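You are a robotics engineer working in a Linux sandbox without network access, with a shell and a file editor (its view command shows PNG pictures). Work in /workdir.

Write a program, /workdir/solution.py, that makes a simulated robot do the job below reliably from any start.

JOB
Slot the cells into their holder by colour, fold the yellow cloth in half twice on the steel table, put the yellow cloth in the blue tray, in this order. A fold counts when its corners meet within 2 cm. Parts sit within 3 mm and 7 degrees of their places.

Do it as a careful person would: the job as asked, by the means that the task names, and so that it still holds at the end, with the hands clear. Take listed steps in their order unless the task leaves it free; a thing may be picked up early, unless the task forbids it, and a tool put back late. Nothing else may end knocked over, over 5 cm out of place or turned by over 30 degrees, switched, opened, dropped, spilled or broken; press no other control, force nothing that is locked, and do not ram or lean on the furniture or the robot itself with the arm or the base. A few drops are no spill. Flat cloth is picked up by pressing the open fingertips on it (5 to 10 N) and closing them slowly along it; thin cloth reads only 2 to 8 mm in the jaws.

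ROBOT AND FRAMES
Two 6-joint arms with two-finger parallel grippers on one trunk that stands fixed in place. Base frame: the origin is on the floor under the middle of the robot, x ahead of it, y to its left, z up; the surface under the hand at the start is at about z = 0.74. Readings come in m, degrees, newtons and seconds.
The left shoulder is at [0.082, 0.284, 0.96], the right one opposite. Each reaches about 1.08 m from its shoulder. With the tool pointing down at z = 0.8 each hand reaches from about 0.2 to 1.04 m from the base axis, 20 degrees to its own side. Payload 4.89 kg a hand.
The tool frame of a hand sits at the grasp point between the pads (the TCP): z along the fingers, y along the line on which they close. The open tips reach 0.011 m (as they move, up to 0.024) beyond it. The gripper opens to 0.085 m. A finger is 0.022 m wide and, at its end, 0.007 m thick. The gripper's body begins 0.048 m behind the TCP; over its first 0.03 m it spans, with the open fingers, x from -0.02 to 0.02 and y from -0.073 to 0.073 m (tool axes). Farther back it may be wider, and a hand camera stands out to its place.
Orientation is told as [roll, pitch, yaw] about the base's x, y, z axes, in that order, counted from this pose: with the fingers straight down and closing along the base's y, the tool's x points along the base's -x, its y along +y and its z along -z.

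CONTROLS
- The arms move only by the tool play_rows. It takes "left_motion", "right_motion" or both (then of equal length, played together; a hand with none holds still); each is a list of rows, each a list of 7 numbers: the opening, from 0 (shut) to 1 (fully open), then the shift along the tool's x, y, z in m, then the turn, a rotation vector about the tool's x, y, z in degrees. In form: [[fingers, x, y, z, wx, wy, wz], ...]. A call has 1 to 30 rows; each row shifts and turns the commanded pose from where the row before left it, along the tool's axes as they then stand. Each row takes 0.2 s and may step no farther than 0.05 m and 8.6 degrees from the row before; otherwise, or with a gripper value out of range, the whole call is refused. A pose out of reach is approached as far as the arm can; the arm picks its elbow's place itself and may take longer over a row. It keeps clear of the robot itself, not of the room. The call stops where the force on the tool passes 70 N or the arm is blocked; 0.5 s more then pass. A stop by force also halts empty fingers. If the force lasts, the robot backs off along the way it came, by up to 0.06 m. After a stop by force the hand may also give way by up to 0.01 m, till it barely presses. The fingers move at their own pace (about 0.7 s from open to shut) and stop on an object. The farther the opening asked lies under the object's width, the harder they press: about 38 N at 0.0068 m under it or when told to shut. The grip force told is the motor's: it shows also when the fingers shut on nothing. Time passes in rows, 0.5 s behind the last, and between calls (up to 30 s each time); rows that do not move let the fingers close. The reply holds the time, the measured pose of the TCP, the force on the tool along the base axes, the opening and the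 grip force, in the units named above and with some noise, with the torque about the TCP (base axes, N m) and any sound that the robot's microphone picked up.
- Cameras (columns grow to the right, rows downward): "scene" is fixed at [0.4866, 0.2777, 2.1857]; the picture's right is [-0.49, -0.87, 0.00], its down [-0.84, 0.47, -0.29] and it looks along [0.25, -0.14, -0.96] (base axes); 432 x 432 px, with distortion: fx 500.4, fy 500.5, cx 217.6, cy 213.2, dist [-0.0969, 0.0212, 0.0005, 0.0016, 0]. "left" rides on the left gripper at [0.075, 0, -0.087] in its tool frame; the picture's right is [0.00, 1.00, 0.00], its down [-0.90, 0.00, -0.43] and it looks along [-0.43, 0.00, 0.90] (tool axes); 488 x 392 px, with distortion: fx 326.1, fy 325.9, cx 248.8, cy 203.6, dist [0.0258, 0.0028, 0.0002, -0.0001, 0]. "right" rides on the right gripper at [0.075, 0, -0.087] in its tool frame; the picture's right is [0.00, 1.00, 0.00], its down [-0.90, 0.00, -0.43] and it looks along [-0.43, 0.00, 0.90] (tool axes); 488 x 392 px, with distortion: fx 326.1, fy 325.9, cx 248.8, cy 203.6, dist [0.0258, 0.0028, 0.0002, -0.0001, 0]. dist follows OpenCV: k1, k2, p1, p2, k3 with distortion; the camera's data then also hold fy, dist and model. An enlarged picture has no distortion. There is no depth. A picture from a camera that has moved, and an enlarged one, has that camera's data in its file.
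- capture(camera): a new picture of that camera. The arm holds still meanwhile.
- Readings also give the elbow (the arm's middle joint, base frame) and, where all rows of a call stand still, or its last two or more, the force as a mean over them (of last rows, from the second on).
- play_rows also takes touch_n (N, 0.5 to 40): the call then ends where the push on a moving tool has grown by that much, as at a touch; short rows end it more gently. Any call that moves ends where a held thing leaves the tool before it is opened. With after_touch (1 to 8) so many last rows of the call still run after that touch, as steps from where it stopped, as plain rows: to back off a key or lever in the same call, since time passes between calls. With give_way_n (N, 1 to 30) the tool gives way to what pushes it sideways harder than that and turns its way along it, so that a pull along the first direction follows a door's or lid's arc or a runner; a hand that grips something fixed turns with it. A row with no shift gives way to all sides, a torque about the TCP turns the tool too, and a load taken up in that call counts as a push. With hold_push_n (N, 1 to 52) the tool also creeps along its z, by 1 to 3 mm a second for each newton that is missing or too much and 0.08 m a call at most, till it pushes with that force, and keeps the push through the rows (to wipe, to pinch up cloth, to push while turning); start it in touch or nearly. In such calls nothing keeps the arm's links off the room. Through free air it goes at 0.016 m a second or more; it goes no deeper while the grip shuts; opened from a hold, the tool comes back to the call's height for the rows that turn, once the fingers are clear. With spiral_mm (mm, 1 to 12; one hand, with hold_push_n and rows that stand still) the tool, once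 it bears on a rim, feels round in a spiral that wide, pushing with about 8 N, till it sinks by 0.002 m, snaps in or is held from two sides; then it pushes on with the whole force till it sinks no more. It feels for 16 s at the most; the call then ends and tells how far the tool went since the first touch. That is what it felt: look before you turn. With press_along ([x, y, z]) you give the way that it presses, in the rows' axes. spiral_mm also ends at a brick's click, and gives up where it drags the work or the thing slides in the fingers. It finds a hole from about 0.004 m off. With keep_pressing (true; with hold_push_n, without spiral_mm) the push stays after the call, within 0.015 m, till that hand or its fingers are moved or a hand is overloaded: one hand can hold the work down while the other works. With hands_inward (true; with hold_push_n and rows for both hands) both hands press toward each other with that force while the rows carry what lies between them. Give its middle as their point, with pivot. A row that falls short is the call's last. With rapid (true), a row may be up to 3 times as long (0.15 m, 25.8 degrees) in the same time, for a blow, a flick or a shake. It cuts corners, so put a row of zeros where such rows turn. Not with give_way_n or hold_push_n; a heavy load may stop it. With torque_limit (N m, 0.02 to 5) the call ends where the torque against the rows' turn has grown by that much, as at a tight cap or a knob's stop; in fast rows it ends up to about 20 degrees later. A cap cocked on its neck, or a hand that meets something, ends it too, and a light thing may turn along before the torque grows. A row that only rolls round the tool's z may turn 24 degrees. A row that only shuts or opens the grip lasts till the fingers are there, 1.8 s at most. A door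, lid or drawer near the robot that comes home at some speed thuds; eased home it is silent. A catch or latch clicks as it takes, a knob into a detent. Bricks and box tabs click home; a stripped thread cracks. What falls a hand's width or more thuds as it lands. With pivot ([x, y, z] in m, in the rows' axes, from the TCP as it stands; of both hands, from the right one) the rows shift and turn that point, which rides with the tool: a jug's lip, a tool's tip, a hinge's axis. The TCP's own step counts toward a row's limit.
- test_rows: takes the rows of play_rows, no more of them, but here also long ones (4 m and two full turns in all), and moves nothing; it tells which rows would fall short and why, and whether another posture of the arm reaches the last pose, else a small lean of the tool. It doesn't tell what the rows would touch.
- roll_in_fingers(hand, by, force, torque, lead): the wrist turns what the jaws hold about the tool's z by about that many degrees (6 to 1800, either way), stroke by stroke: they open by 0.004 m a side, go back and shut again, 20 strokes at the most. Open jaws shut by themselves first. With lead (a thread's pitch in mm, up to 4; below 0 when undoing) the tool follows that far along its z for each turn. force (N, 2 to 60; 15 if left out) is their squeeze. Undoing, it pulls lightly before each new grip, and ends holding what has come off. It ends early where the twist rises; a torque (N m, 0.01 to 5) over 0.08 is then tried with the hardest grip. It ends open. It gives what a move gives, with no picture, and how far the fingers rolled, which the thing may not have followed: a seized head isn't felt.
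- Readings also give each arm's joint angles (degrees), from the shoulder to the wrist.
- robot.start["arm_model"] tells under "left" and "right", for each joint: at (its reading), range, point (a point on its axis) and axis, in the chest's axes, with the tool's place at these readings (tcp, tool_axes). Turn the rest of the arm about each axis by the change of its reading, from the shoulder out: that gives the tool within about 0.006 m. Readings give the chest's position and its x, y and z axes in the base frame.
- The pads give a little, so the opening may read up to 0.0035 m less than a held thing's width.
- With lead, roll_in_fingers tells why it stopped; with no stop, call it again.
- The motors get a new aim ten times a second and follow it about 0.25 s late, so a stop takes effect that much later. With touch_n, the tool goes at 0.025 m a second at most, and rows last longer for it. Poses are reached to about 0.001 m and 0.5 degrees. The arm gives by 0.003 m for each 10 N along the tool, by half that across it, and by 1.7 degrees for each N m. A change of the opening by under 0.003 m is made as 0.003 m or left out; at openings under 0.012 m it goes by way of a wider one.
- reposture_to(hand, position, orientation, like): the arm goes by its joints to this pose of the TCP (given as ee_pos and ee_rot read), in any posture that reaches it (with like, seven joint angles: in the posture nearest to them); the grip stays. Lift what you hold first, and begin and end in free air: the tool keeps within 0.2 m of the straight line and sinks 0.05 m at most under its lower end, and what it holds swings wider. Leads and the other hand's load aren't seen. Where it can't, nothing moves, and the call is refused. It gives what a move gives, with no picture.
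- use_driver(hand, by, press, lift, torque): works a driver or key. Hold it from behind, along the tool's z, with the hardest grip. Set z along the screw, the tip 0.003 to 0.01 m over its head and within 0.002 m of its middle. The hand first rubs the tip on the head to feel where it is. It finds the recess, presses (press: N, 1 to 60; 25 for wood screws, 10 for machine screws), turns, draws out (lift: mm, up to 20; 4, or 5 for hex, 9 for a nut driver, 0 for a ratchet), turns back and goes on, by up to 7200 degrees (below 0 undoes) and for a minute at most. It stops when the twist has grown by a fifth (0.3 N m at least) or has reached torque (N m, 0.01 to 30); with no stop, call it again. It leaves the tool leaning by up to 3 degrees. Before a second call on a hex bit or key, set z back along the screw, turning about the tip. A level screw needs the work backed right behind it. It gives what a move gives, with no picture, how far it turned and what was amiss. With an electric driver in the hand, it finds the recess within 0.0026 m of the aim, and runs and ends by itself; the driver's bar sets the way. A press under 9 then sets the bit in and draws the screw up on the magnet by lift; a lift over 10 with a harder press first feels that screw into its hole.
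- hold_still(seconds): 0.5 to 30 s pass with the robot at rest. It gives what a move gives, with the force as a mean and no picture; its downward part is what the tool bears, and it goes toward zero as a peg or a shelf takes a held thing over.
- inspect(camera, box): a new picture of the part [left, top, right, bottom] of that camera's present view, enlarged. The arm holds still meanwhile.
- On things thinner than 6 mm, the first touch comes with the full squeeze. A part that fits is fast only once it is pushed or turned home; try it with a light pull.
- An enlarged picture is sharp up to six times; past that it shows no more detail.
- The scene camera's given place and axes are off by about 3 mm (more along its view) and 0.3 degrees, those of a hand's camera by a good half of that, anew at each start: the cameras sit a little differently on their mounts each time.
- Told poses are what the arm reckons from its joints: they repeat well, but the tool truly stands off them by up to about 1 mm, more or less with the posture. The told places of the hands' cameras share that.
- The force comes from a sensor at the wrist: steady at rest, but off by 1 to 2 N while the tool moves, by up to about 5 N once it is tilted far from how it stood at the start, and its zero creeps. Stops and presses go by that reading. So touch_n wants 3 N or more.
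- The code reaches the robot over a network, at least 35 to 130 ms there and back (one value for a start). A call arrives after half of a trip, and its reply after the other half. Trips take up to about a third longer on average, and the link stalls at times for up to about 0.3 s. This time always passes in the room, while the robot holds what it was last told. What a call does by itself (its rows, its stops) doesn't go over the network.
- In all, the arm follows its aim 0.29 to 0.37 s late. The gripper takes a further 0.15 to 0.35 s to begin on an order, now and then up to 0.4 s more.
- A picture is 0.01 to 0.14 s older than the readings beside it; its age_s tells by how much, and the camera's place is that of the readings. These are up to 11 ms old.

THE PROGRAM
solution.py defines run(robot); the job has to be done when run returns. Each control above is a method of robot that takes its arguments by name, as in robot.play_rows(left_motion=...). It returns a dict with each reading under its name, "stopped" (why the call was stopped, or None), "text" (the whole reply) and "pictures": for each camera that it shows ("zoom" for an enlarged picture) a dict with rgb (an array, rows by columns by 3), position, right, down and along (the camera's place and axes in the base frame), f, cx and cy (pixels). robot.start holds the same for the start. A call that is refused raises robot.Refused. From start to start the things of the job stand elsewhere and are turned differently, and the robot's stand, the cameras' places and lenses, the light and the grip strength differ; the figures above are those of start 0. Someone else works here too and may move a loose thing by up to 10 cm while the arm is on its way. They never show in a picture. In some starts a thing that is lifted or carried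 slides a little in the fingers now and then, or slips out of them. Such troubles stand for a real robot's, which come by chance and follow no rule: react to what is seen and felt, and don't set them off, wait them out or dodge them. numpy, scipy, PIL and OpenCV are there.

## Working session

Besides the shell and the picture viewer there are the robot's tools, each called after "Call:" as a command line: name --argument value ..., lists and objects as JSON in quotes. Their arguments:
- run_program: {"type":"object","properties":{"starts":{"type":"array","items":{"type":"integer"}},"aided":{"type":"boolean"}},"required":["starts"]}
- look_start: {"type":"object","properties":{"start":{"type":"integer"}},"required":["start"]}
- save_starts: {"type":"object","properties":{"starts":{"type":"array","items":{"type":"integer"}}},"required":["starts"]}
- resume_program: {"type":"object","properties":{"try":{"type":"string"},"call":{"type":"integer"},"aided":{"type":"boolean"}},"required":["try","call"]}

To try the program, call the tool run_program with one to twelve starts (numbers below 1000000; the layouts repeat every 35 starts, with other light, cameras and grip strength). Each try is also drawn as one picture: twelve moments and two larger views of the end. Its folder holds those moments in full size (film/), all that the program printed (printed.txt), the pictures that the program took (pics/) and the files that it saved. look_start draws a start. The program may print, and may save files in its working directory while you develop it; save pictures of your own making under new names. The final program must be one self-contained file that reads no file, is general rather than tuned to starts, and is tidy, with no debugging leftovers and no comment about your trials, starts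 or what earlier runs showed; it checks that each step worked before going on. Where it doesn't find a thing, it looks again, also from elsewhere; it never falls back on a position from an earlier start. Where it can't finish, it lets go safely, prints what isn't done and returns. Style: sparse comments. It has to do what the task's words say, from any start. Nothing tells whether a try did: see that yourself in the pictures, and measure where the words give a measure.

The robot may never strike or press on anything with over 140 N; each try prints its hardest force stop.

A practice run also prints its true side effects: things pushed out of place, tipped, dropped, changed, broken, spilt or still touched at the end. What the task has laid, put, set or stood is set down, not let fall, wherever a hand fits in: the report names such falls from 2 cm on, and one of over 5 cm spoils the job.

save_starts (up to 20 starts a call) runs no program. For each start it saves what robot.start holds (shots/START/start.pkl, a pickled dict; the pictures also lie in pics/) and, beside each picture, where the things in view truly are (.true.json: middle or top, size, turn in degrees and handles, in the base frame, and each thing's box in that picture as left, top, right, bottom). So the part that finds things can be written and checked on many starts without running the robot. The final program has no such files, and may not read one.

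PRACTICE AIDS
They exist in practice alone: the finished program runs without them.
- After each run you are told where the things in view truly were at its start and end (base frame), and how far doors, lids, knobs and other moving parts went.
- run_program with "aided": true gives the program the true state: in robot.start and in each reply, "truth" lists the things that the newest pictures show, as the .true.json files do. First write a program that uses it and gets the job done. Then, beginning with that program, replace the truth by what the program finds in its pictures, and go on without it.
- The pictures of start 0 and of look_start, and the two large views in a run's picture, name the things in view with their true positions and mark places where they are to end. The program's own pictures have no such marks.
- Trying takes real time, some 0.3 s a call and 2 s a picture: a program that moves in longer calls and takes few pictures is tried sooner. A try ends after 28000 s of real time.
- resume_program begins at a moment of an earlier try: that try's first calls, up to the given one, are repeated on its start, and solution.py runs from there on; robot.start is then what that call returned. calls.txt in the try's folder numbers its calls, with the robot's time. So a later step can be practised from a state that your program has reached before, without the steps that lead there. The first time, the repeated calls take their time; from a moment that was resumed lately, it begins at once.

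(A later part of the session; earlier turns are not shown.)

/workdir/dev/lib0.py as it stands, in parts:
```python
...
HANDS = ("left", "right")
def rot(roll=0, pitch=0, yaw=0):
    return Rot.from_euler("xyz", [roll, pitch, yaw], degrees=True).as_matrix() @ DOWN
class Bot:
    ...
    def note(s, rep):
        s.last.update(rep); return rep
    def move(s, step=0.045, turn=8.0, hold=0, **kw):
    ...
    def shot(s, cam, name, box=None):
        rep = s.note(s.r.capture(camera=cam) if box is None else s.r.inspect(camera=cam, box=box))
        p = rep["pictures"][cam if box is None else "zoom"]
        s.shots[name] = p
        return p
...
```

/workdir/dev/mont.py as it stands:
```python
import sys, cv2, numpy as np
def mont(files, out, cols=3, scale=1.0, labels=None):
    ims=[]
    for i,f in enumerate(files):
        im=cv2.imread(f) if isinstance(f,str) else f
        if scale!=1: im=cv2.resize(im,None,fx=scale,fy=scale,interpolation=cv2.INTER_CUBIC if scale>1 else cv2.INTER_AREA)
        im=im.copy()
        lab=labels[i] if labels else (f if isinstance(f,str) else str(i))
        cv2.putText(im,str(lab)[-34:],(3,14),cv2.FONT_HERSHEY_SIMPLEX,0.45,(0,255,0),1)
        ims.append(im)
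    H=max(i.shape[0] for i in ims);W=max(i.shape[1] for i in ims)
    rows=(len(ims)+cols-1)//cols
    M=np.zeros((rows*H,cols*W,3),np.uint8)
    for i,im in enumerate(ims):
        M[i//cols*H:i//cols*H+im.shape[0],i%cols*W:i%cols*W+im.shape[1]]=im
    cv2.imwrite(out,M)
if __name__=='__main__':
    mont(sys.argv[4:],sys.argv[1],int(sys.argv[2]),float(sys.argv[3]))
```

View /workdir/view/a.png

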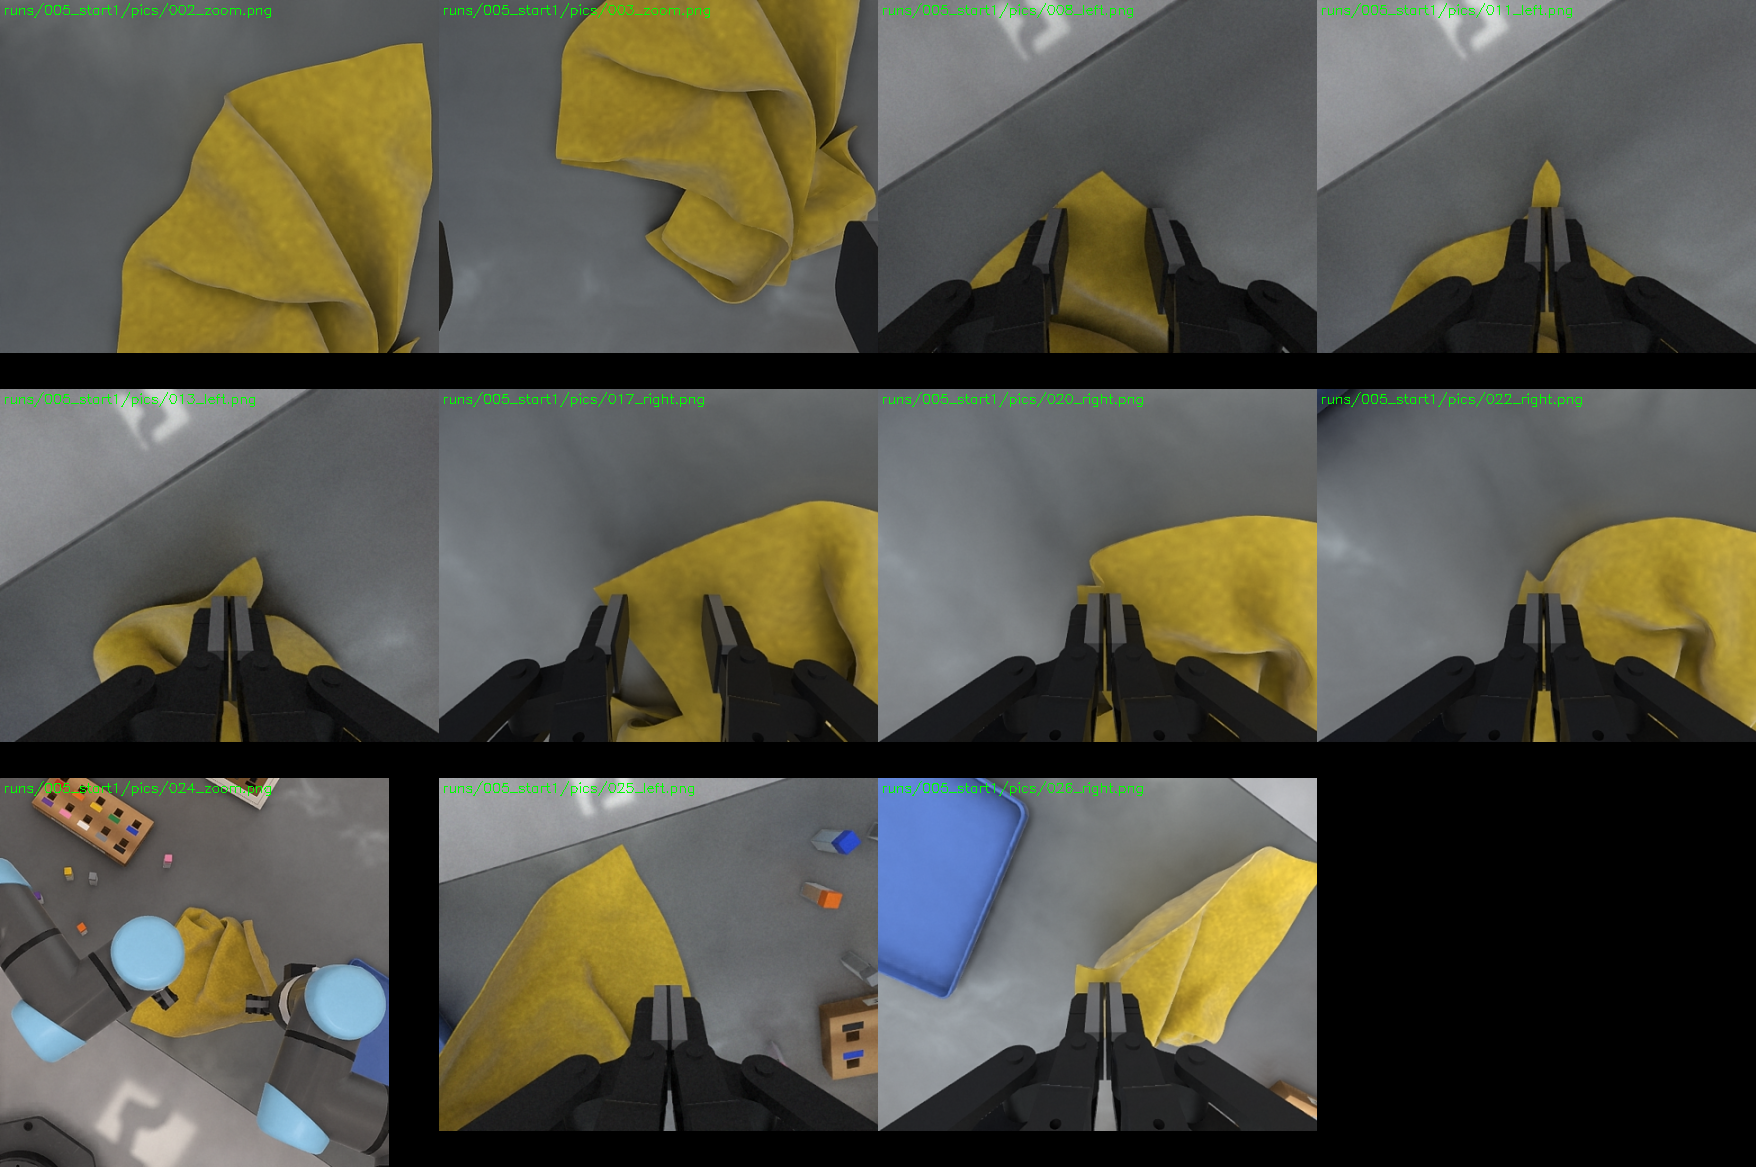

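```bash
cd /workdir; cat > dev/e3.py <<'E'
def tr(rep):
    for t in (rep.get("truth") or []):
        if t["name"]=="yellow cloth": return t
def show(b,tag):
    L=b.last; print(tag, L["time"], *[(L[h+"_ee_pos"], L[h+"_contact_force"],L[h+"_gripper_width"], L[h+"_gripper_force"]) for h in HANDS], round(time.time()-T0))
def unit(v): v=np.array(v,float); return v/np.linalg.norm(v)
def run(robot):
    global T0; T0=time.time()
    b = Bot(robot)
    t=tr(robot.start); C=np.array(t["own_corners"])[:,:2]; m=np.array(t["centre"][:2])
    pl=C[3]+0.028*unit(m-C[3]); pr=C[2]+0.025*unit(m-C[2]+[-0.03,0])
    e=pl-pr; yaw=np.degrees(np.arctan2(e[1],e[0]))-90
    R=rot(0,0,yaw); w=0.5
    b.move(left=([*pl,0.83],R,w),right=([*pr,0.83],R,w))
    b.move(left=([*pl,0.767],R,w),right=([*pr,0.767],R,w),step=0.02); show(b,"down")
    b.shot("left","l"); b.shot("right","r")
    rows=[[float(g),0,0,0,0,0,0] for g in [w,w,*np.linspace(w,0,9),0,0]]
    b.note(b.r.play_rows(left_motion=rows,right_motion=rows,hold_push_n=7)); b.grip={"left":0,"right":0}; show(b,"shut")
    b.shot("left","l"); b.shot("right","r")
    c=(pl+pr)/2
    b.move(left=([*pl,0.85],R),right=([*pr,0.85],R),step=0.02); show(b,"lift")
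    y=m[1]; x=0.72
    b.move(left=([x,y+0.11,1.1],rot()),right=([x,y-0.11,1.1],rot()),step=0.02); show(b,"up")
    b.shot("scene","s"); print(tr(b.last))
    for d in (0.12,0.125,0.13,0.135,0.14):
        b.move(left=([x,y+d,1.1],rot()),right=([x,y-d,1.1],rot()),step=0.02); show(b,"st")
        if abs(b.last["left_contact_force"][1])>2.5: break
    b.shot("scene","s"); print(tr(b.last))
    b.move(left=([0.58,y+d,1.04],rot()),right=([0.58,y-d,1.04],rot()),step=0.02); show(b,"back")
    b.move(left=([0.9,y+d,0.79],rot(0,-20,0)),right=([0.9,y-d,0.79],rot(0,-20,0)),step=0.02); show(b,"lay")
    b.shot("scene","s"); print(tr(b.last))
    b.move(left=(None,None,0.5),right=(None,None,0.5),hold=2)
    b.move(left=([0.8,y+0.3,1.0],rot()),right=([0.75,y,1.1],rot(0,10,0),1.0))
    b.shot("right","r"); print(tr(b.last)); show(b,"end")
E
cat dev/lib0.py dev/e3.py > solution.py
```

```text
(no output)
```

Call:
run_program --starts '[5,7,9,10]' --aided true

```text
start 5: the program ran to its end; ended at 29 s after 19 calls; force stops 0; side effects: none; picture: runs/006_start5/film.png
truly, at the start (base frame, m): red reference cell middle [0.876, 0.449, 0.764], turned -103.0 degrees; orange reference cell middle [0.687, 0.391, 0.764], turned 6.0 degrees; yellow reference cell middle [0.697, 0.09, 0.764], turned 1.0 degrees; green reference cell middle [0.744, 0.478, 0.764], turned -52.0 degrees; blue reference cell middle [0.718, 0.217, 0.764], turned 94.0 degrees; purple reference cell middle [0.66, 0.316, 0.764], turned -179.0 degrees; pink reference cell middle [0.846, 0.11, 0.764], turned -89.0 degrees; white reference cell middle [0.629, 0.34, 0.764], turned 48.0 degrees; grey reference cell middle [0.734, 0.295, 0.764], turned -173.0 degrees; black reference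 cell middle [0.659, 0.221, 0.764], turned -171.0 degrees; yellow cloth middle [0.826, -0.021, 0.757], its own corners [[0.829, 0.019, 0.741], [0.904, -0.037, 0.741], [0.862, -0.117, 0.742], [0.68, 0.042, 0.741]], 32% lying open; steel table top [0.974, -0.01, 0.74], turned -90.0 degrees; cel tray top [0.79, -0.35, 0.744], turned -90.0 degrees; blue tray middle [0.79, -0.35, 0.751], turned -90.0 degrees; wooden cell holder middle [0.86, 0.3, 0.753], turned -90.0 degrees
truly, at the end (base frame, m): red reference cell middle [0.876, 0.449, 0.764], turned -103.0 degrees; orange reference cell middle [0.687, 0.391, 0.764], turned 6.0 degrees; yellow reference cell middle [0.735, 0.126, 0.764], turned 55.0 degrees; green reference cell middle [0.744, 0.478, 0.764], turned -52.0 degrees; blue reference cell middle [0.718, 0.217, 0.764], turned 94.0 degrees; purple reference cell middle [0.66, 0.316, 0.764], turned -179.0 degrees; white reference cell middle [0.629, 0.34, 0.764], turned 48.0 degrees; grey reference cell middle [0.734, 0.295, 0.764], turned -173.0 degrees; black reference cell middle [0.659, 0.221, 0.764], turned -171.0 degrees; yellow cloth middle [0.805, -0.01, 0.745], its own corners [[0.706, 0.147, 0.776], [0.636, -0.136, 0.741], [0.861, -0.17, 0.743], [0.892, 0.121, 0.746]], 74% lying open; steel table top [0.974, -0.01, 0.74], turned -90.0 degrees; cel tray top [0.79, -0.35, 0.744], turned -90.0 degrees; wooden cell holder middle [0.86, 0.3, 0.753], turned -90.0 degrees; leaflet middle [1.04, 0.243, 0.873], turned -94.0 degrees
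down 4.1 ([0.7062, 0.0307, 0.7673], [-0.3, 0.0, 0.2], 0.0431, 0.1) ([0.8488, -0.0961, 0.7681], [0.2, 0.1, 0.3], 0.0431, 0.0) 9
shut 9.2 ([0.7068, 0.0304, 0.7653], [0.0, 1.2, 7.3], 0.0025, 24.7) ([0.8488, -0.0962, 0.7666], [0.5, 1.0, 6.8], 0.0021, 24.8) 38
lift 11.1 ([0.7054, 0.031, 0.8466], [0.1, 0.1, -0.7], 0.0025, 24.8) ([0.8475, -0.0963, 0.8468], [0.0, -0.1, -0.1], 0.0021, 24.9) 52
up 14.9 ([0.7205, 0.089, 1.0996], [0.1, 0.0, -0.3], 0.0025, 25.0) ([0.7211, -0.1319, 1.0996], [0.2, 0.0, 0.2], 0.0021, 24.1) 76
{'name': 'yellow cloth', 'centre': [0.721, -0.024, 0.947], 'corners': [[0.689, 0.09, 1.082], [0.684, -0.132, 1.083], [0.738, -0.162, 0.792], [0.765, 0.128, 0.834]], 'top_z': 1.088, 'own_corners': [[0.756, 0.13, 0.823], [0.738, -0.162, 0.792], [0.701, -0.137, 1.059], [0.712, 0.094, 1.067]], 'lies_open': 0.21}
st 15.9 ([0.7194, 0.0991, 1.0995], [-0.4, -0.8, -0.2], 0.0025, 24.6) ([0.7199, -0.1411, 1.1004], [0.5, 0.6, -0.4], 0.0021, 24.8) 83
st 16.9 ([0.7202, 0.1026, 1.1006], [-0.2, -2.9, -0.4], 0.0025, 24.7) ([0.72, -0.1453, 1.1002], [0.2, 3.3, -0.1], 0.0021, 25.2) 87
{'name': 'yellow cloth', 'centre': [0.724, -0.023, 0.952], 'corners': [[0.688, 0.103, 1.083], [0.704, -0.165, 1.069], [0.745, -0.158, 0.793], [0.759, 0.133, 0.834]], 'top_z': 1.089, 'own_corners': [[0.749, 0.135, 0.822], [0.745, -0.158, 0.793], [0.702, -0.141, 1.058], [0.712, 0.108, 1.068]], 'lies_open': 0.18}
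back 19.3 ([0.5805, 0.1047, 1.0403], [0.1, -4.1, -0.2], 0.0025, 24.6) ([0.5798, -0.1458, 1.0394], [0.4, 4.0, 0.1], 0.0021, 24.8) 98
lay 24.2 ([0.899, 0.1046, 0.7902], [-0.5, -4.3, -0.5], 0.0025, 24.9) ([0.899, -0.145, 0.7898], [-0.6, 4.3, -0.1], 0.0021, 24.6) 114
{'name': 'yellow cloth', 'centre': [0.805, -0.012, 0.748], 'corners': [[0.702, 0.144, 0.761], [0.633, -0.137, 0.741], [0.896, -0.173, 0.758], [0.931, 0.104, 0.782]], 'top_z': 0.782, 'own_corners': [[0.706, 0.146, 0.777], [0.633, -0.137, 0.741], [0.893, -0.15, 0.746], [0.9, 0.105, 0.761]], 'lies_open': 0.73}
{'name': 'yellow cloth', 'centre': [0.805, -0.01, 0.745], 'corners': [[0.702, 0.145, 0.76], [0.636, -0.136, 0.741], [0.901, -0.177, 0.743], [0.928, 0.115, 0.757]], 'top_z': 0.776, 'own_corners': [[0.706, 0.147, 0.776], [0.636, -0.136, 0.741], [0.861, -0.17, 0.743], [0.892, 0.121, 0.746]], 'lies_open': 0.74}
end 29.1 ([0.8007, 0.2791, 0.9994], [-0.2, 0.2, -0.5], 0.0424, 0.0) ([0.7538, -0.025, 1.0906], [0.4, -0.4, 0.6], 0.0851, 0.0) 127

start 7: the program ran to its end; ended at 41 s after 20 calls; force stops 0; side effects: none; picture: runs/006_start7/film.png
truly, at the start (base frame, m): red reference cell middle [0.816, 0.468, 0.764], turned -129.0 degrees; orange reference cell middle [0.773, 0.186, 0.764], turned -154.0 degrees; yellow reference cell middle [0.819, 0.131, 0.764], turned -16.0 degrees; green reference cell middle [0.737, 0.535, 0.764], turned 90.0 degrees; blue reference cell middle [0.754, 0.346, 0.764], turned 176.0 degrees; purple reference cell middle [0.909, 0.455, 0.764], turned 20.0 degrees; pink reference cell middle [0.66, 0.153, 0.764], turned -63.0 degrees; white reference cell middle [0.627, 0.394, 0.764], turned -54.0 degrees; grey reference cell middle [0.78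, 0.068, 0.764], turned -133.0 degrees; black reference cell middle [0.658, 0.201, 0.764], turned 62.0 degrees; yellow cloth middle [0.786, -0.054, 0.758], its own corners [[0.808, -0.021, 0.741], [0.836, -0.124, 0.741], [0.755, -0.161, 0.741], [0.685, 0.062, 0.741]], 32% lying open; steel table top [0.974, -0.01, 0.74], turned -90.0 degrees; cel tray top [0.79, -0.35, 0.744], turned -90.0 degrees; wooden cell holder middle [0.86, 0.3, 0.753], turned -90.0 degrees; blue tray middle [0.79, -0.35, 0.751], turned -90.0 degrees
truly, at the end (base frame, m): orange reference cell middle [0.773, 0.186, 0.764], turned -154.0 degrees; yellow reference cell middle [0.819, 0.131, 0.764], turned -16.0 degrees; green reference cell middle [0.737, 0.535, 0.764], turned 90.0 degrees; blue reference cell middle [0.754, 0.346, 0.764], turned 176.0 degrees; pink reference cell middle [0.66, 0.153, 0.764], turned -63.0 degrees; white reference cell middle [0.627, 0.394, 0.764], turned -54.0 degrees; grey reference cell middle [0.797, 0.087, 0.746], turned -110.0 degrees; black reference cell middle [0.658, 0.201, 0.764], turned 62.0 degrees; yellow cloth middle [0.8, -0.037, 0.744], its own corners [[0.704, 0.15, 0.741], [0.622, -0.155, 0.741], [0.849, -0.201, 0.751], [0.883, 0.083, 0.748]], 79% lying open; steel table top [0.974, -0.01, 0.74], turned -90.0 degrees; cel tray top [0.79, -0.35, 0.744], turned -90.0 degrees; wooden cell holder middle [0.86, 0.3, 0.753], turned -90.0 degrees; leaflet middle [1.158, 0.32, 0.873], turned -73.0 degrees
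, -0.6, 0.5], 0.0428, 0.1) ([0.7549, -0.1356, 0.7664], [0.0, -0.2, 0.2], 0.0432, 0.1) 8
shut 19.4 ([0.7037, 0.0412, 0.7653], [-0.2, -0.4, 6.6], 0.0023, 44.6) ([0.7558, -0.1358, 0.7661], [-0.2, 1.5, 7.3], 0.002, 44.6) 91
lift 21.1 ([0.7031, 0.0411, 0.846], [-0.3, -0.5, -0.8], 0.0023, 45.0) ([0.7549, -0.1361, 0.8465], [0.3, 0.3, -0.3], 0.0016, 45.2) 103
up 24.5 ([0.7187, 0.0558, 1.0998], [-0.2, -0.9, -0.4], 0.0023, 44.7) ([0.7199, -0.1649, 1.0996], [0.0, 0.0, -0.5], 0.0016, 45.0) 117
{'name': 'yellow cloth', 'centre': [0.72, -0.054, 0.946], 'corners': [[0.686, 0.064, 1.085], [0.7, -0.186, 1.071], [0.741, -0.197, 0.794], [0.764, 0.096, 0.847]], 'top_z': 1.091, 'own_corners': [[0.749, 0.1, 0.819], [0.741, -0.197, 0.794], [0.689, -0.171, 1.084], [0.708, 0.062, 1.068]], 'lies_open': 0.22}
st 25.5 ([0.7203, 0.066, 1.0997], [-1.2, -1.1, -0.8], 0.0023, 45.1) ([0.7202, -0.1734, 1.101], [0.1, 1.0, 0.0], 0.0016, 44.7) 121
st 26.3 ([0.7202, 0.0712, 1.1003], [-0.1, -1.4, -0.9], 0.0023, 45.0) ([0.72, -0.179, 1.0992], [0.8, 0.8, 0.2], 0.0016, 45.5) 124
st 27.2 ([0.72, 0.0748, 1.1001], [0.4, -3.2, -0.9], 0.0023, 44.7) ([0.7202, -0.1831, 1.1003], [0.0, 3.7, 0.0], 0.0016, 44.6) 129
{'name': 'yellow cloth', 'centre': [0.719, -0.052, 0.952], 'corners': [[0.758, 0.099, 0.876], [0.684, 0.076, 1.085], [0.696, -0.206, 1.04], [0.721, -0.192, 0.791]], 'top_z': 1.091, 'own_corners': [[0.738, 0.105, 0.817], [0.721, -0.192, 0.791], [0.693, -0.197, 1.083], [0.709, 0.081, 1.069]], 'lies_open': 0.16}
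back 29.5 ([0.5802, 0.0761, 1.0394], [0.3, -5.1, 0.2], 0.0023, 44.5) ([0.5793, -0.1835, 1.0399], [0.1, 4.8, 0.3], 0.0016, 44.4) 137
lay 34.4 ([0.8996, 0.076, 0.7906], [-0.1, -3.8, -0.8], 0.0023, 44.4) ([0.9006, -0.1823, 0.7897], [0.1, 4.3, 0.1], 0.0016, 44.3) 152
{'name': 'yellow cloth', 'centre': [0.801, -0.036, 0.748], 'corners': [[0.704, 0.15, 0.741], [0.621, -0.155, 0.741], [0.885, -0.206, 0.753], [0.929, 0.076, 0.78]], 'top_z': 0.782, 'own_corners': [[0.704, 0.15, 0.741], [0.621, -0.155, 0.741], [0.883, -0.196, 0.77], [0.9, 0.082, 0.757]], 'lies_open': 0.79}
{'name': 'yellow cloth', 'centre': [0.8, -0.037, 0.744], 'corners': [[0.704, 0.15, 0.741], [0.622, -0.155, 0.741], [0.885, -0.212, 0.741], [0.929, 0.072, 0.756]], 'top_z': 0.768, 'own_corners': [[0.704, 0.15, 0.741], [0.622, -0.155, 0.741], [0.849, -0.201, 0.751], [0.883, 0.083, 0.748]], 'lies_open': 0.79}
end 40.5 ([0.8007, 0.2483, 0.9987], [0.0, 0.4, 0.0], 0.0425, 0.0) ([0.7491, -0.0533, 1.0986], [-0.3, 0.5, 0.6], 0.0851, 0.1) 166

start 9: the program ran to its end; ended at 31 s after 18 calls; force stops 0; side effects: none; picture: runs/006_start9/film.png
truly, at the start (base frame, m): red reference cell middle [0.762, 0.387, 0.764], turned 150.0 degrees; orange reference cell middle [0.721, 0.317, 0.764], turned -127.0 degrees; yellow reference cell middle [0.682, 0.049, 0.764], turned -44.0 degrees; green reference cell middle [0.611, 0.241, 0.764], turned -164.0 degrees; blue reference cell middle [0.653, 0.101, 0.764], turned -112.0 degrees; purple reference cell middle [0.737, 0.151, 0.764], turned 129.0 degrees; pink reference cell middle [0.768, 0.049, 0.764], turned 81.0 degrees; white reference cell middle [0.672, 0.185, 0.764], turned 38.0 degrees; grey reference cell middle [0.635, 0.168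, 0.764], turned 136.0 degrees; black reference cell middle [0.707, 0.237, 0.764], turned -127.0 degrees; yellow cloth middle [0.75, -0.092, 0.758], its own corners [[0.778, -0.056, 0.741], [0.801, -0.164, 0.741], [0.725, -0.211, 0.741], [0.64, 0.015, 0.742]], 31% lying open; steel table top [0.974, -0.11, 0.74], turned -90.0 degrees; cel tray top [0.79, -0.45, 0.744], turned -90.0 degrees; blue tray middle [0.79, -0.45, 0.751], turned -90.0 degrees; wooden cell holder middle [0.86, 0.2, 0.753], turned -90.0 degrees
truly, at the end (base frame, m): red reference cell middle [0.762, 0.387, 0.764], turned 150.0 degrees; orange reference cell middle [0.721, 0.317, 0.764], turned -127.0 degrees; yellow reference cell middle [0.682, 0.049, 0.764], turned -44.0 degrees; green reference cell middle [0.611, 0.241, 0.764], turned -164.0 degrees; blue reference cell middle [0.653, 0.101, 0.764], turned -112.0 degrees; purple reference cell middle [0.737, 0.151, 0.764], turned 129.0 degrees; pink reference cell middle [0.768, 0.049, 0.764], turned 81.0 degrees; white reference cell middle [0.672, 0.185, 0.764], turned 38.0 degrees; grey reference cell middle [0.635, 0.168, 0.764], turned 136.0 degrees; black reference cell middle [0.707, 0.237, 0.764], turned -127.0 degrees; yellow cloth middle [0.815, -0.09, 0.744], its own corners [[0.678, 0.037, 0.781], [0.673, -0.245, 0.741], [0.88, -0.244, 0.742], [0.901, 0.041, 0.743]], 74% lying open; steel table top [0.974, -0.11, 0.74], turned -90.0 degrees; cel tray top [0.79, -0.45, 0.744], turned -90.0 degrees; wooden cell holder middle [0.86, 0.2, 0.753], turned -90.0 degrees; leaflet middle [1.149, 0.2, 0.873], turned -89.0 degrees
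down 4.1 ([0.6609, -0.0048, 0.7671], [0.3, -0.1, -0.1], 0.0432, 0.0) ([0.7242, -0.1862, 0.7663], [0.7, -0.2, 0.4], 0.0424, 0.1) 9
shut 9.6 ([0.6616, -0.0048, 0.7652], [-0.6, -0.3, 7.0], 0.0024, 26.6) ([0.7246, -0.1861, 0.765], [-1.3, -0.5, 7.7], 0.0024, 26.6) 39
lift 11.7 ([0.6598, -0.0045, 0.8466], [0.2, -0.5, -0.3], 0.0024, 26.7) ([0.7231, -0.1867, 0.8467], [-0.1, 0.2, -0.4], 0.0024, 26.9) 55
up 15.2 ([0.719, 0.0186, 1.0993], [-0.4, -0.2, -0.7], 0.0024, 26.9) ([0.7195, -0.2028, 1.0994], [0.2, -0.1, -0.6], 0.0024, 27.0) 76
{'name': 'yellow cloth', 'centre': [0.731, -0.094, 0.962], 'corners': [[0.762, 0.057, 0.846], [0.678, 0.016, 1.097], [0.699, -0.203, 1.091], [0.766, -0.242, 0.816]], 'top_z': 1.098, 'own_corners': [[0.752, 0.058, 0.833], [0.766, -0.242, 0.816], [0.712, -0.205, 1.072], [0.708, 0.024, 1.068]], 'lies_open': 0.22}
st 16.3 ([0.7196, 0.0253, 1.1017], [0.1, -7.2, -0.4], 0.0027, 26.4) ([0.7198, -0.2099, 1.1009], [0.1, 7.7, -0.2], 0.0024, 27.2) 84
{'name': 'yellow cloth', 'centre': [0.73, -0.092, 0.964], 'corners': [[0.753, 0.059, 0.842], [0.68, 0.016, 1.099], [0.7, -0.21, 1.092], [0.773, -0.236, 0.815]], 'top_z': 1.104, 'own_corners': [[0.744, 0.06, 0.83], [0.773, -0.236, 0.815], [0.712, -0.21, 1.074], [0.709, 0.031, 1.07]], 'lies_open': 0.18}
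back 19.0 ([0.5792, 0.0293, 1.0403], [0.0, -10.1, -0.4], 0.0032, 26.8) ([0.5796, -0.2125, 1.0395], [-0.2, 10.2, -0.4], 0.0032, 26.8) 96
lay 23.9 ([0.8995, 0.028, 0.7904], [-0.6, -10.5, -0.2], 0.0032, 26.8) ([0.9004, -0.2128, 0.7911], [-0.8, 10.0, 0.1], 0.0027, 26.5) 113
{'name': 'yellow cloth', 'centre': [0.814, -0.09, 0.75], 'corners': [[0.926, 0.041, 0.777], [0.671, 0.04, 0.747], [0.671, -0.245, 0.741], [0.936, -0.214, 0.78]], 'top_z': 0.787, 'own_corners': [[0.674, 0.036, 0.778], [0.671, -0.245, 0.741], [0.902, -0.213, 0.764], [0.9, 0.035, 0.756]], 'lies_open': 0.71}
{'name': 'yellow cloth', 'centre': [0.815, -0.09, 0.744], 'corners': [[0.918, 0.062, 0.762], [0.673, 0.039, 0.75], [0.673, -0.245, 0.741], [0.928, -0.234, 0.744]], 'top_z': 0.781, 'own_corners': [[0.678, 0.037, 0.781], [0.673, -0.245, 0.741], [0.88, -0.244, 0.742], [0.901, 0.041, 0.743]], 'lies_open': 0.74}
end 30.3 ([0.8018, 0.2117, 1.0029], [0.2, -0.2, -0.6], 0.0424, 0.1) ([0.7491, -0.0933, 1.0962], [0.2, 0.2, 0.0], 0.0853, 0.0) 131

start 10: the program ran to its end; ended at 38 s after 22 calls; force stops 0; side effects: none; picture: runs/006_start10/film.png
truly, at the start (base frame, m): red reference cell middle [0.781, 0.501, 0.764], turned -115.0 degrees; orange reference cell middle [0.58, 0.284, 0.764], turned -73.0 degrees; yellow reference cell middle [0.702, 0.186, 0.764], turned -40.0 degrees; green reference cell middle [0.788, 0.275, 0.764], turned -25.0 degrees; blue reference cell middle [0.648, 0.164, 0.764], turned 125.0 degrees; purple reference cell middle [0.662, 0.291, 0.764], turned -73.0 degrees; pink reference cell middle [0.759, 0.238, 0.764], turned -24.0 degrees; white reference cell middle [0.716, 0.413, 0.764], turned 113.0 degrees; grey reference cell middle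 [0.758, 0.103, 0.764], turned 2.0 degrees; black reference cell middle [0.749, 0.309, 0.764], turned 5.0 degrees; yellow cloth middle [0.735, -0.05, 0.757], its own corners [[0.746, -0.005, 0.741], [0.775, -0.127, 0.741], [0.707, -0.163, 0.741], [0.613, 0.051, 0.741]], 33% lying open; steel table top [0.974, -0.01, 0.74], turned -90.0 degrees; cel tray top [0.79, -0.35, 0.744], turned -90.0 degrees; blue tray middle [0.79, -0.35, 0.751], turned -90.0 degrees; wooden cell holder middle [0.86, 0.3, 0.753], turned -90.0 degrees
truly, at the end (base frame, m): orange reference cell middle [0.58, 0.284, 0.764], turned -73.0 degrees; yellow reference cell middle [0.702, 0.186, 0.764], turned -40.0 degrees; green reference cell middle [0.788, 0.275, 0.764], turned -25.0 degrees; blue reference cell middle [0.648, 0.164, 0.764], turned 125.0 degrees; purple reference cell middle [0.662, 0.291, 0.764], turned -73.0 degrees; pink reference cell middle [0.759, 0.238, 0.764], turned -24.0 degrees; white reference cell middle [0.716, 0.413, 0.764], turned 113.0 degrees; black reference cell middle [0.749, 0.309, 0.764], turned 5.0 degrees; yellow cloth middle [0.778, 0.101, 0.759], its own corners [[0.72, 0.154, 0.742], [0.758, 0.09, 0.741], [0.659, 0.056, 0.748], [0.895, 0.092, 0.772]], 26% lying open; steel table top [0.974, -0.01, 0.74], turned -90.0 degrees; cel tray top [0.79, -0.35, 0.744], turned -90.0 degrees; wooden cell holder middle [0.86, 0.3, 0.753], turned -90.0 degrees; leaflet middle [1.143, 0.295, 0.873], turned -93.0 degrees
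6.6 ([0.6345, 0.0332, 0.834], [0.4, 0.1, -0.5], 0.0025, 28.8) ([0.706, -0.138, 0.8352], [-0.3, -0.7, 1.1], 0.0, 23.2) 89
up 20.3 ([0.7194, 0.0602, 1.0995], [-0.4, 0.0, -0.5], 0.0025, 28.9) ([0.7204, -0.1602, 1.1005], [-0.1, -0.4, 0.0], 0.0, 23.4) 103
{'name': 'yellow cloth', 'centre': [0.712, 0.054, 0.893], 'corners': [[0.638, 0.107, 0.781], [0.633, 0.052, 0.806], [0.748, -0.018, 0.777], [0.799, 0.05, 0.81]], 'top_z': 1.094, 'own_corners': [[0.727, 0.1, 0.826], [0.692, 0.077, 0.741], [0.718, 0.016, 0.83], [0.708, 0.065, 1.068]], 'lies_open': 0.14}
st 21.4 ([0.7202, 0.07, 1.1006], [-0.3, -0.2, -1.0], 0.0025, 28.8) ([0.7197, -0.1699, 1.1003], [0.1, -0.2, 0.5], 0.0, 23.5) 107
st 22.3 ([0.72, 0.0748, 1.0993], [0.5, 0.0, -0.3], 0.0025, 28.7) ([0.7202, -0.1743, 1.0993], [0.3, 0.4, 0.7], 0.0, 23.2) 110
st 23.2 ([0.7195, 0.0795, 1.1004], [0.0, -0.2, -0.2], 0.0025, 28.8) ([0.7199, -0.1803, 1.1003], [-0.4, 0.3, 0.3], 0.0, 23.5) 112
st 24.1 ([0.7204, 0.0855, 1.1003], [-1.0, -0.2, -0.6], 0.0025, 28.9) ([0.7198, -0.1853, 1.1004], [-0.5, -0.1, 0.5], 0.0, 23.1) 114
st 25.1 ([0.7199, 0.0899, 1.1], [-0.1, -0.1, -0.5], 0.0025, 28.7) ([0.7201, -0.1898, 1.0992], [-0.6, -0.3, 0.6], 0.0, 23.8) 117
{'name': 'yellow cloth', 'centre': [0.711, 0.081, 0.894], 'corners': [[0.629, 0.126, 0.789], [0.619, 0.079, 0.816], [0.769, 0.005, 0.783], [0.797, 0.104, 0.815]], 'top_z': 1.095, 'own_corners': [[0.731, 0.134, 0.827], [0.696, 0.084, 0.741], [0.699, 0.049, 0.827], [0.708, 0.094, 1.068]], 'lies_open': 0.15}
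back 27.5 ([0.5799, 0.0901, 1.0393], [0.2, -0.5, -0.4], 0.0025, 28.8) ([0.5799, -0.1904, 1.0401], [-0.3, -0.4, 0.9], 0.0, 23.5) 124
lay 32.6 ([0.9006, 0.0902, 0.7914], [-0.3, 0.6, 0.4], 0.0025, 29.1) ([0.8996, -0.189, 0.7892], [-0.3, -0.4, 0.5], 0.0, 23.4) 139
{'name': 'yellow cloth', 'centre': [0.781, 0.098, 0.76], 'corners': [[0.647, 0.135, 0.775], [0.659, 0.057, 0.748], [0.873, 0.06, 0.752], [0.934, 0.097, 0.775]], 'top_z': 0.796, 'own_corners': [[0.723, 0.155, 0.742], [0.759, 0.09, 0.741], [0.659, 0.057, 0.748], [0.899, 0.097, 0.76]], 'lies_open': 0.25}
{'name': 'yellow cloth', 'centre': [0.778, 0.101, 0.759], 'corners': [[0.642, 0.136, 0.766], [0.659, 0.056, 0.748], [0.906, 0.069, 0.755], [0.924, 0.122, 0.759]], 'top_z': 0.792, 'own_corners': [[0.72, 0.154, 0.742], [0.758, 0.09, 0.741], [0.659, 0.056, 0.748], [0.895, 0.092, 0.772]], 'lies_open': 0.26}
end 38.2 ([0.8002, 0.2493, 1.0004], [0.0, 0.2, 0.2], 0.0424, 0.0) ([0.7504, -0.0499, 1.0989], [0.6, 0.0, -0.7], 0.0851, 0.1) 152
```

```bash
cd /workdir; F=""; for s in 5 7 9; do P=runs/006_start$s/pics; F="$F $(ls $P/*.png | grep -v 000_ | sed -n '1,4p') $(ls $P/*.png | tail -1)"; done;  python3 dev/mont.py view/a.png 5 0.75 $F; head -4 runs/006_start10/printed.txt | cut -c1-250; head -2 runs/006_start7/printed.txt | cut -c1-250
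```

```text
down 4.6 ([0.6344, 0.0335, 0.7678], [0.6, 0.4, 0.0], 0.0431, 0.0) ([0.7062, -0.1371, 0.7669], [0.0, -0.2, 1.3], 0.0431, 0.1) 10
shut 14.6 ([0.6351, 0.0337, 0.7661], [-0.2, -0.9, 7.6], 0.0025, 28.7) ([0.7072, -0.1373, 0.7665], [0.2, -1.3, 6.8], 0.0051, 3.1) 74
stopped: stopped in row 5 (right hand): the held thing left the tool; the commanded pose is now the measured one
lift 16.6 ([0.6345, 0.0332, 0.834], [0.4, 0.1, -0.5], 0.0025, 28.8) ([0.706, -0.138, 0.8352], [-0.3, -0.7, 1.1], 0.0, 23.2) 89
down 4.0 ([0.7038, 0.0413, 0.7667], [-0.3, -0.6, 0.5], 0.0428, 0.1) ([0.7549, -0.1356, 0.7664], [0.0, -0.2, 0.2], 0.0432, 0.1) 8
shut 19.4 ([0.7037, 0.0412, 0.7653], [-0.2, -0.4, 6.6], 0.0023, 44.6) ([0.7558, -0.1358, 0.7661], [-0.2, 1.5, 7.3], 0.002, 44.6) 91
```

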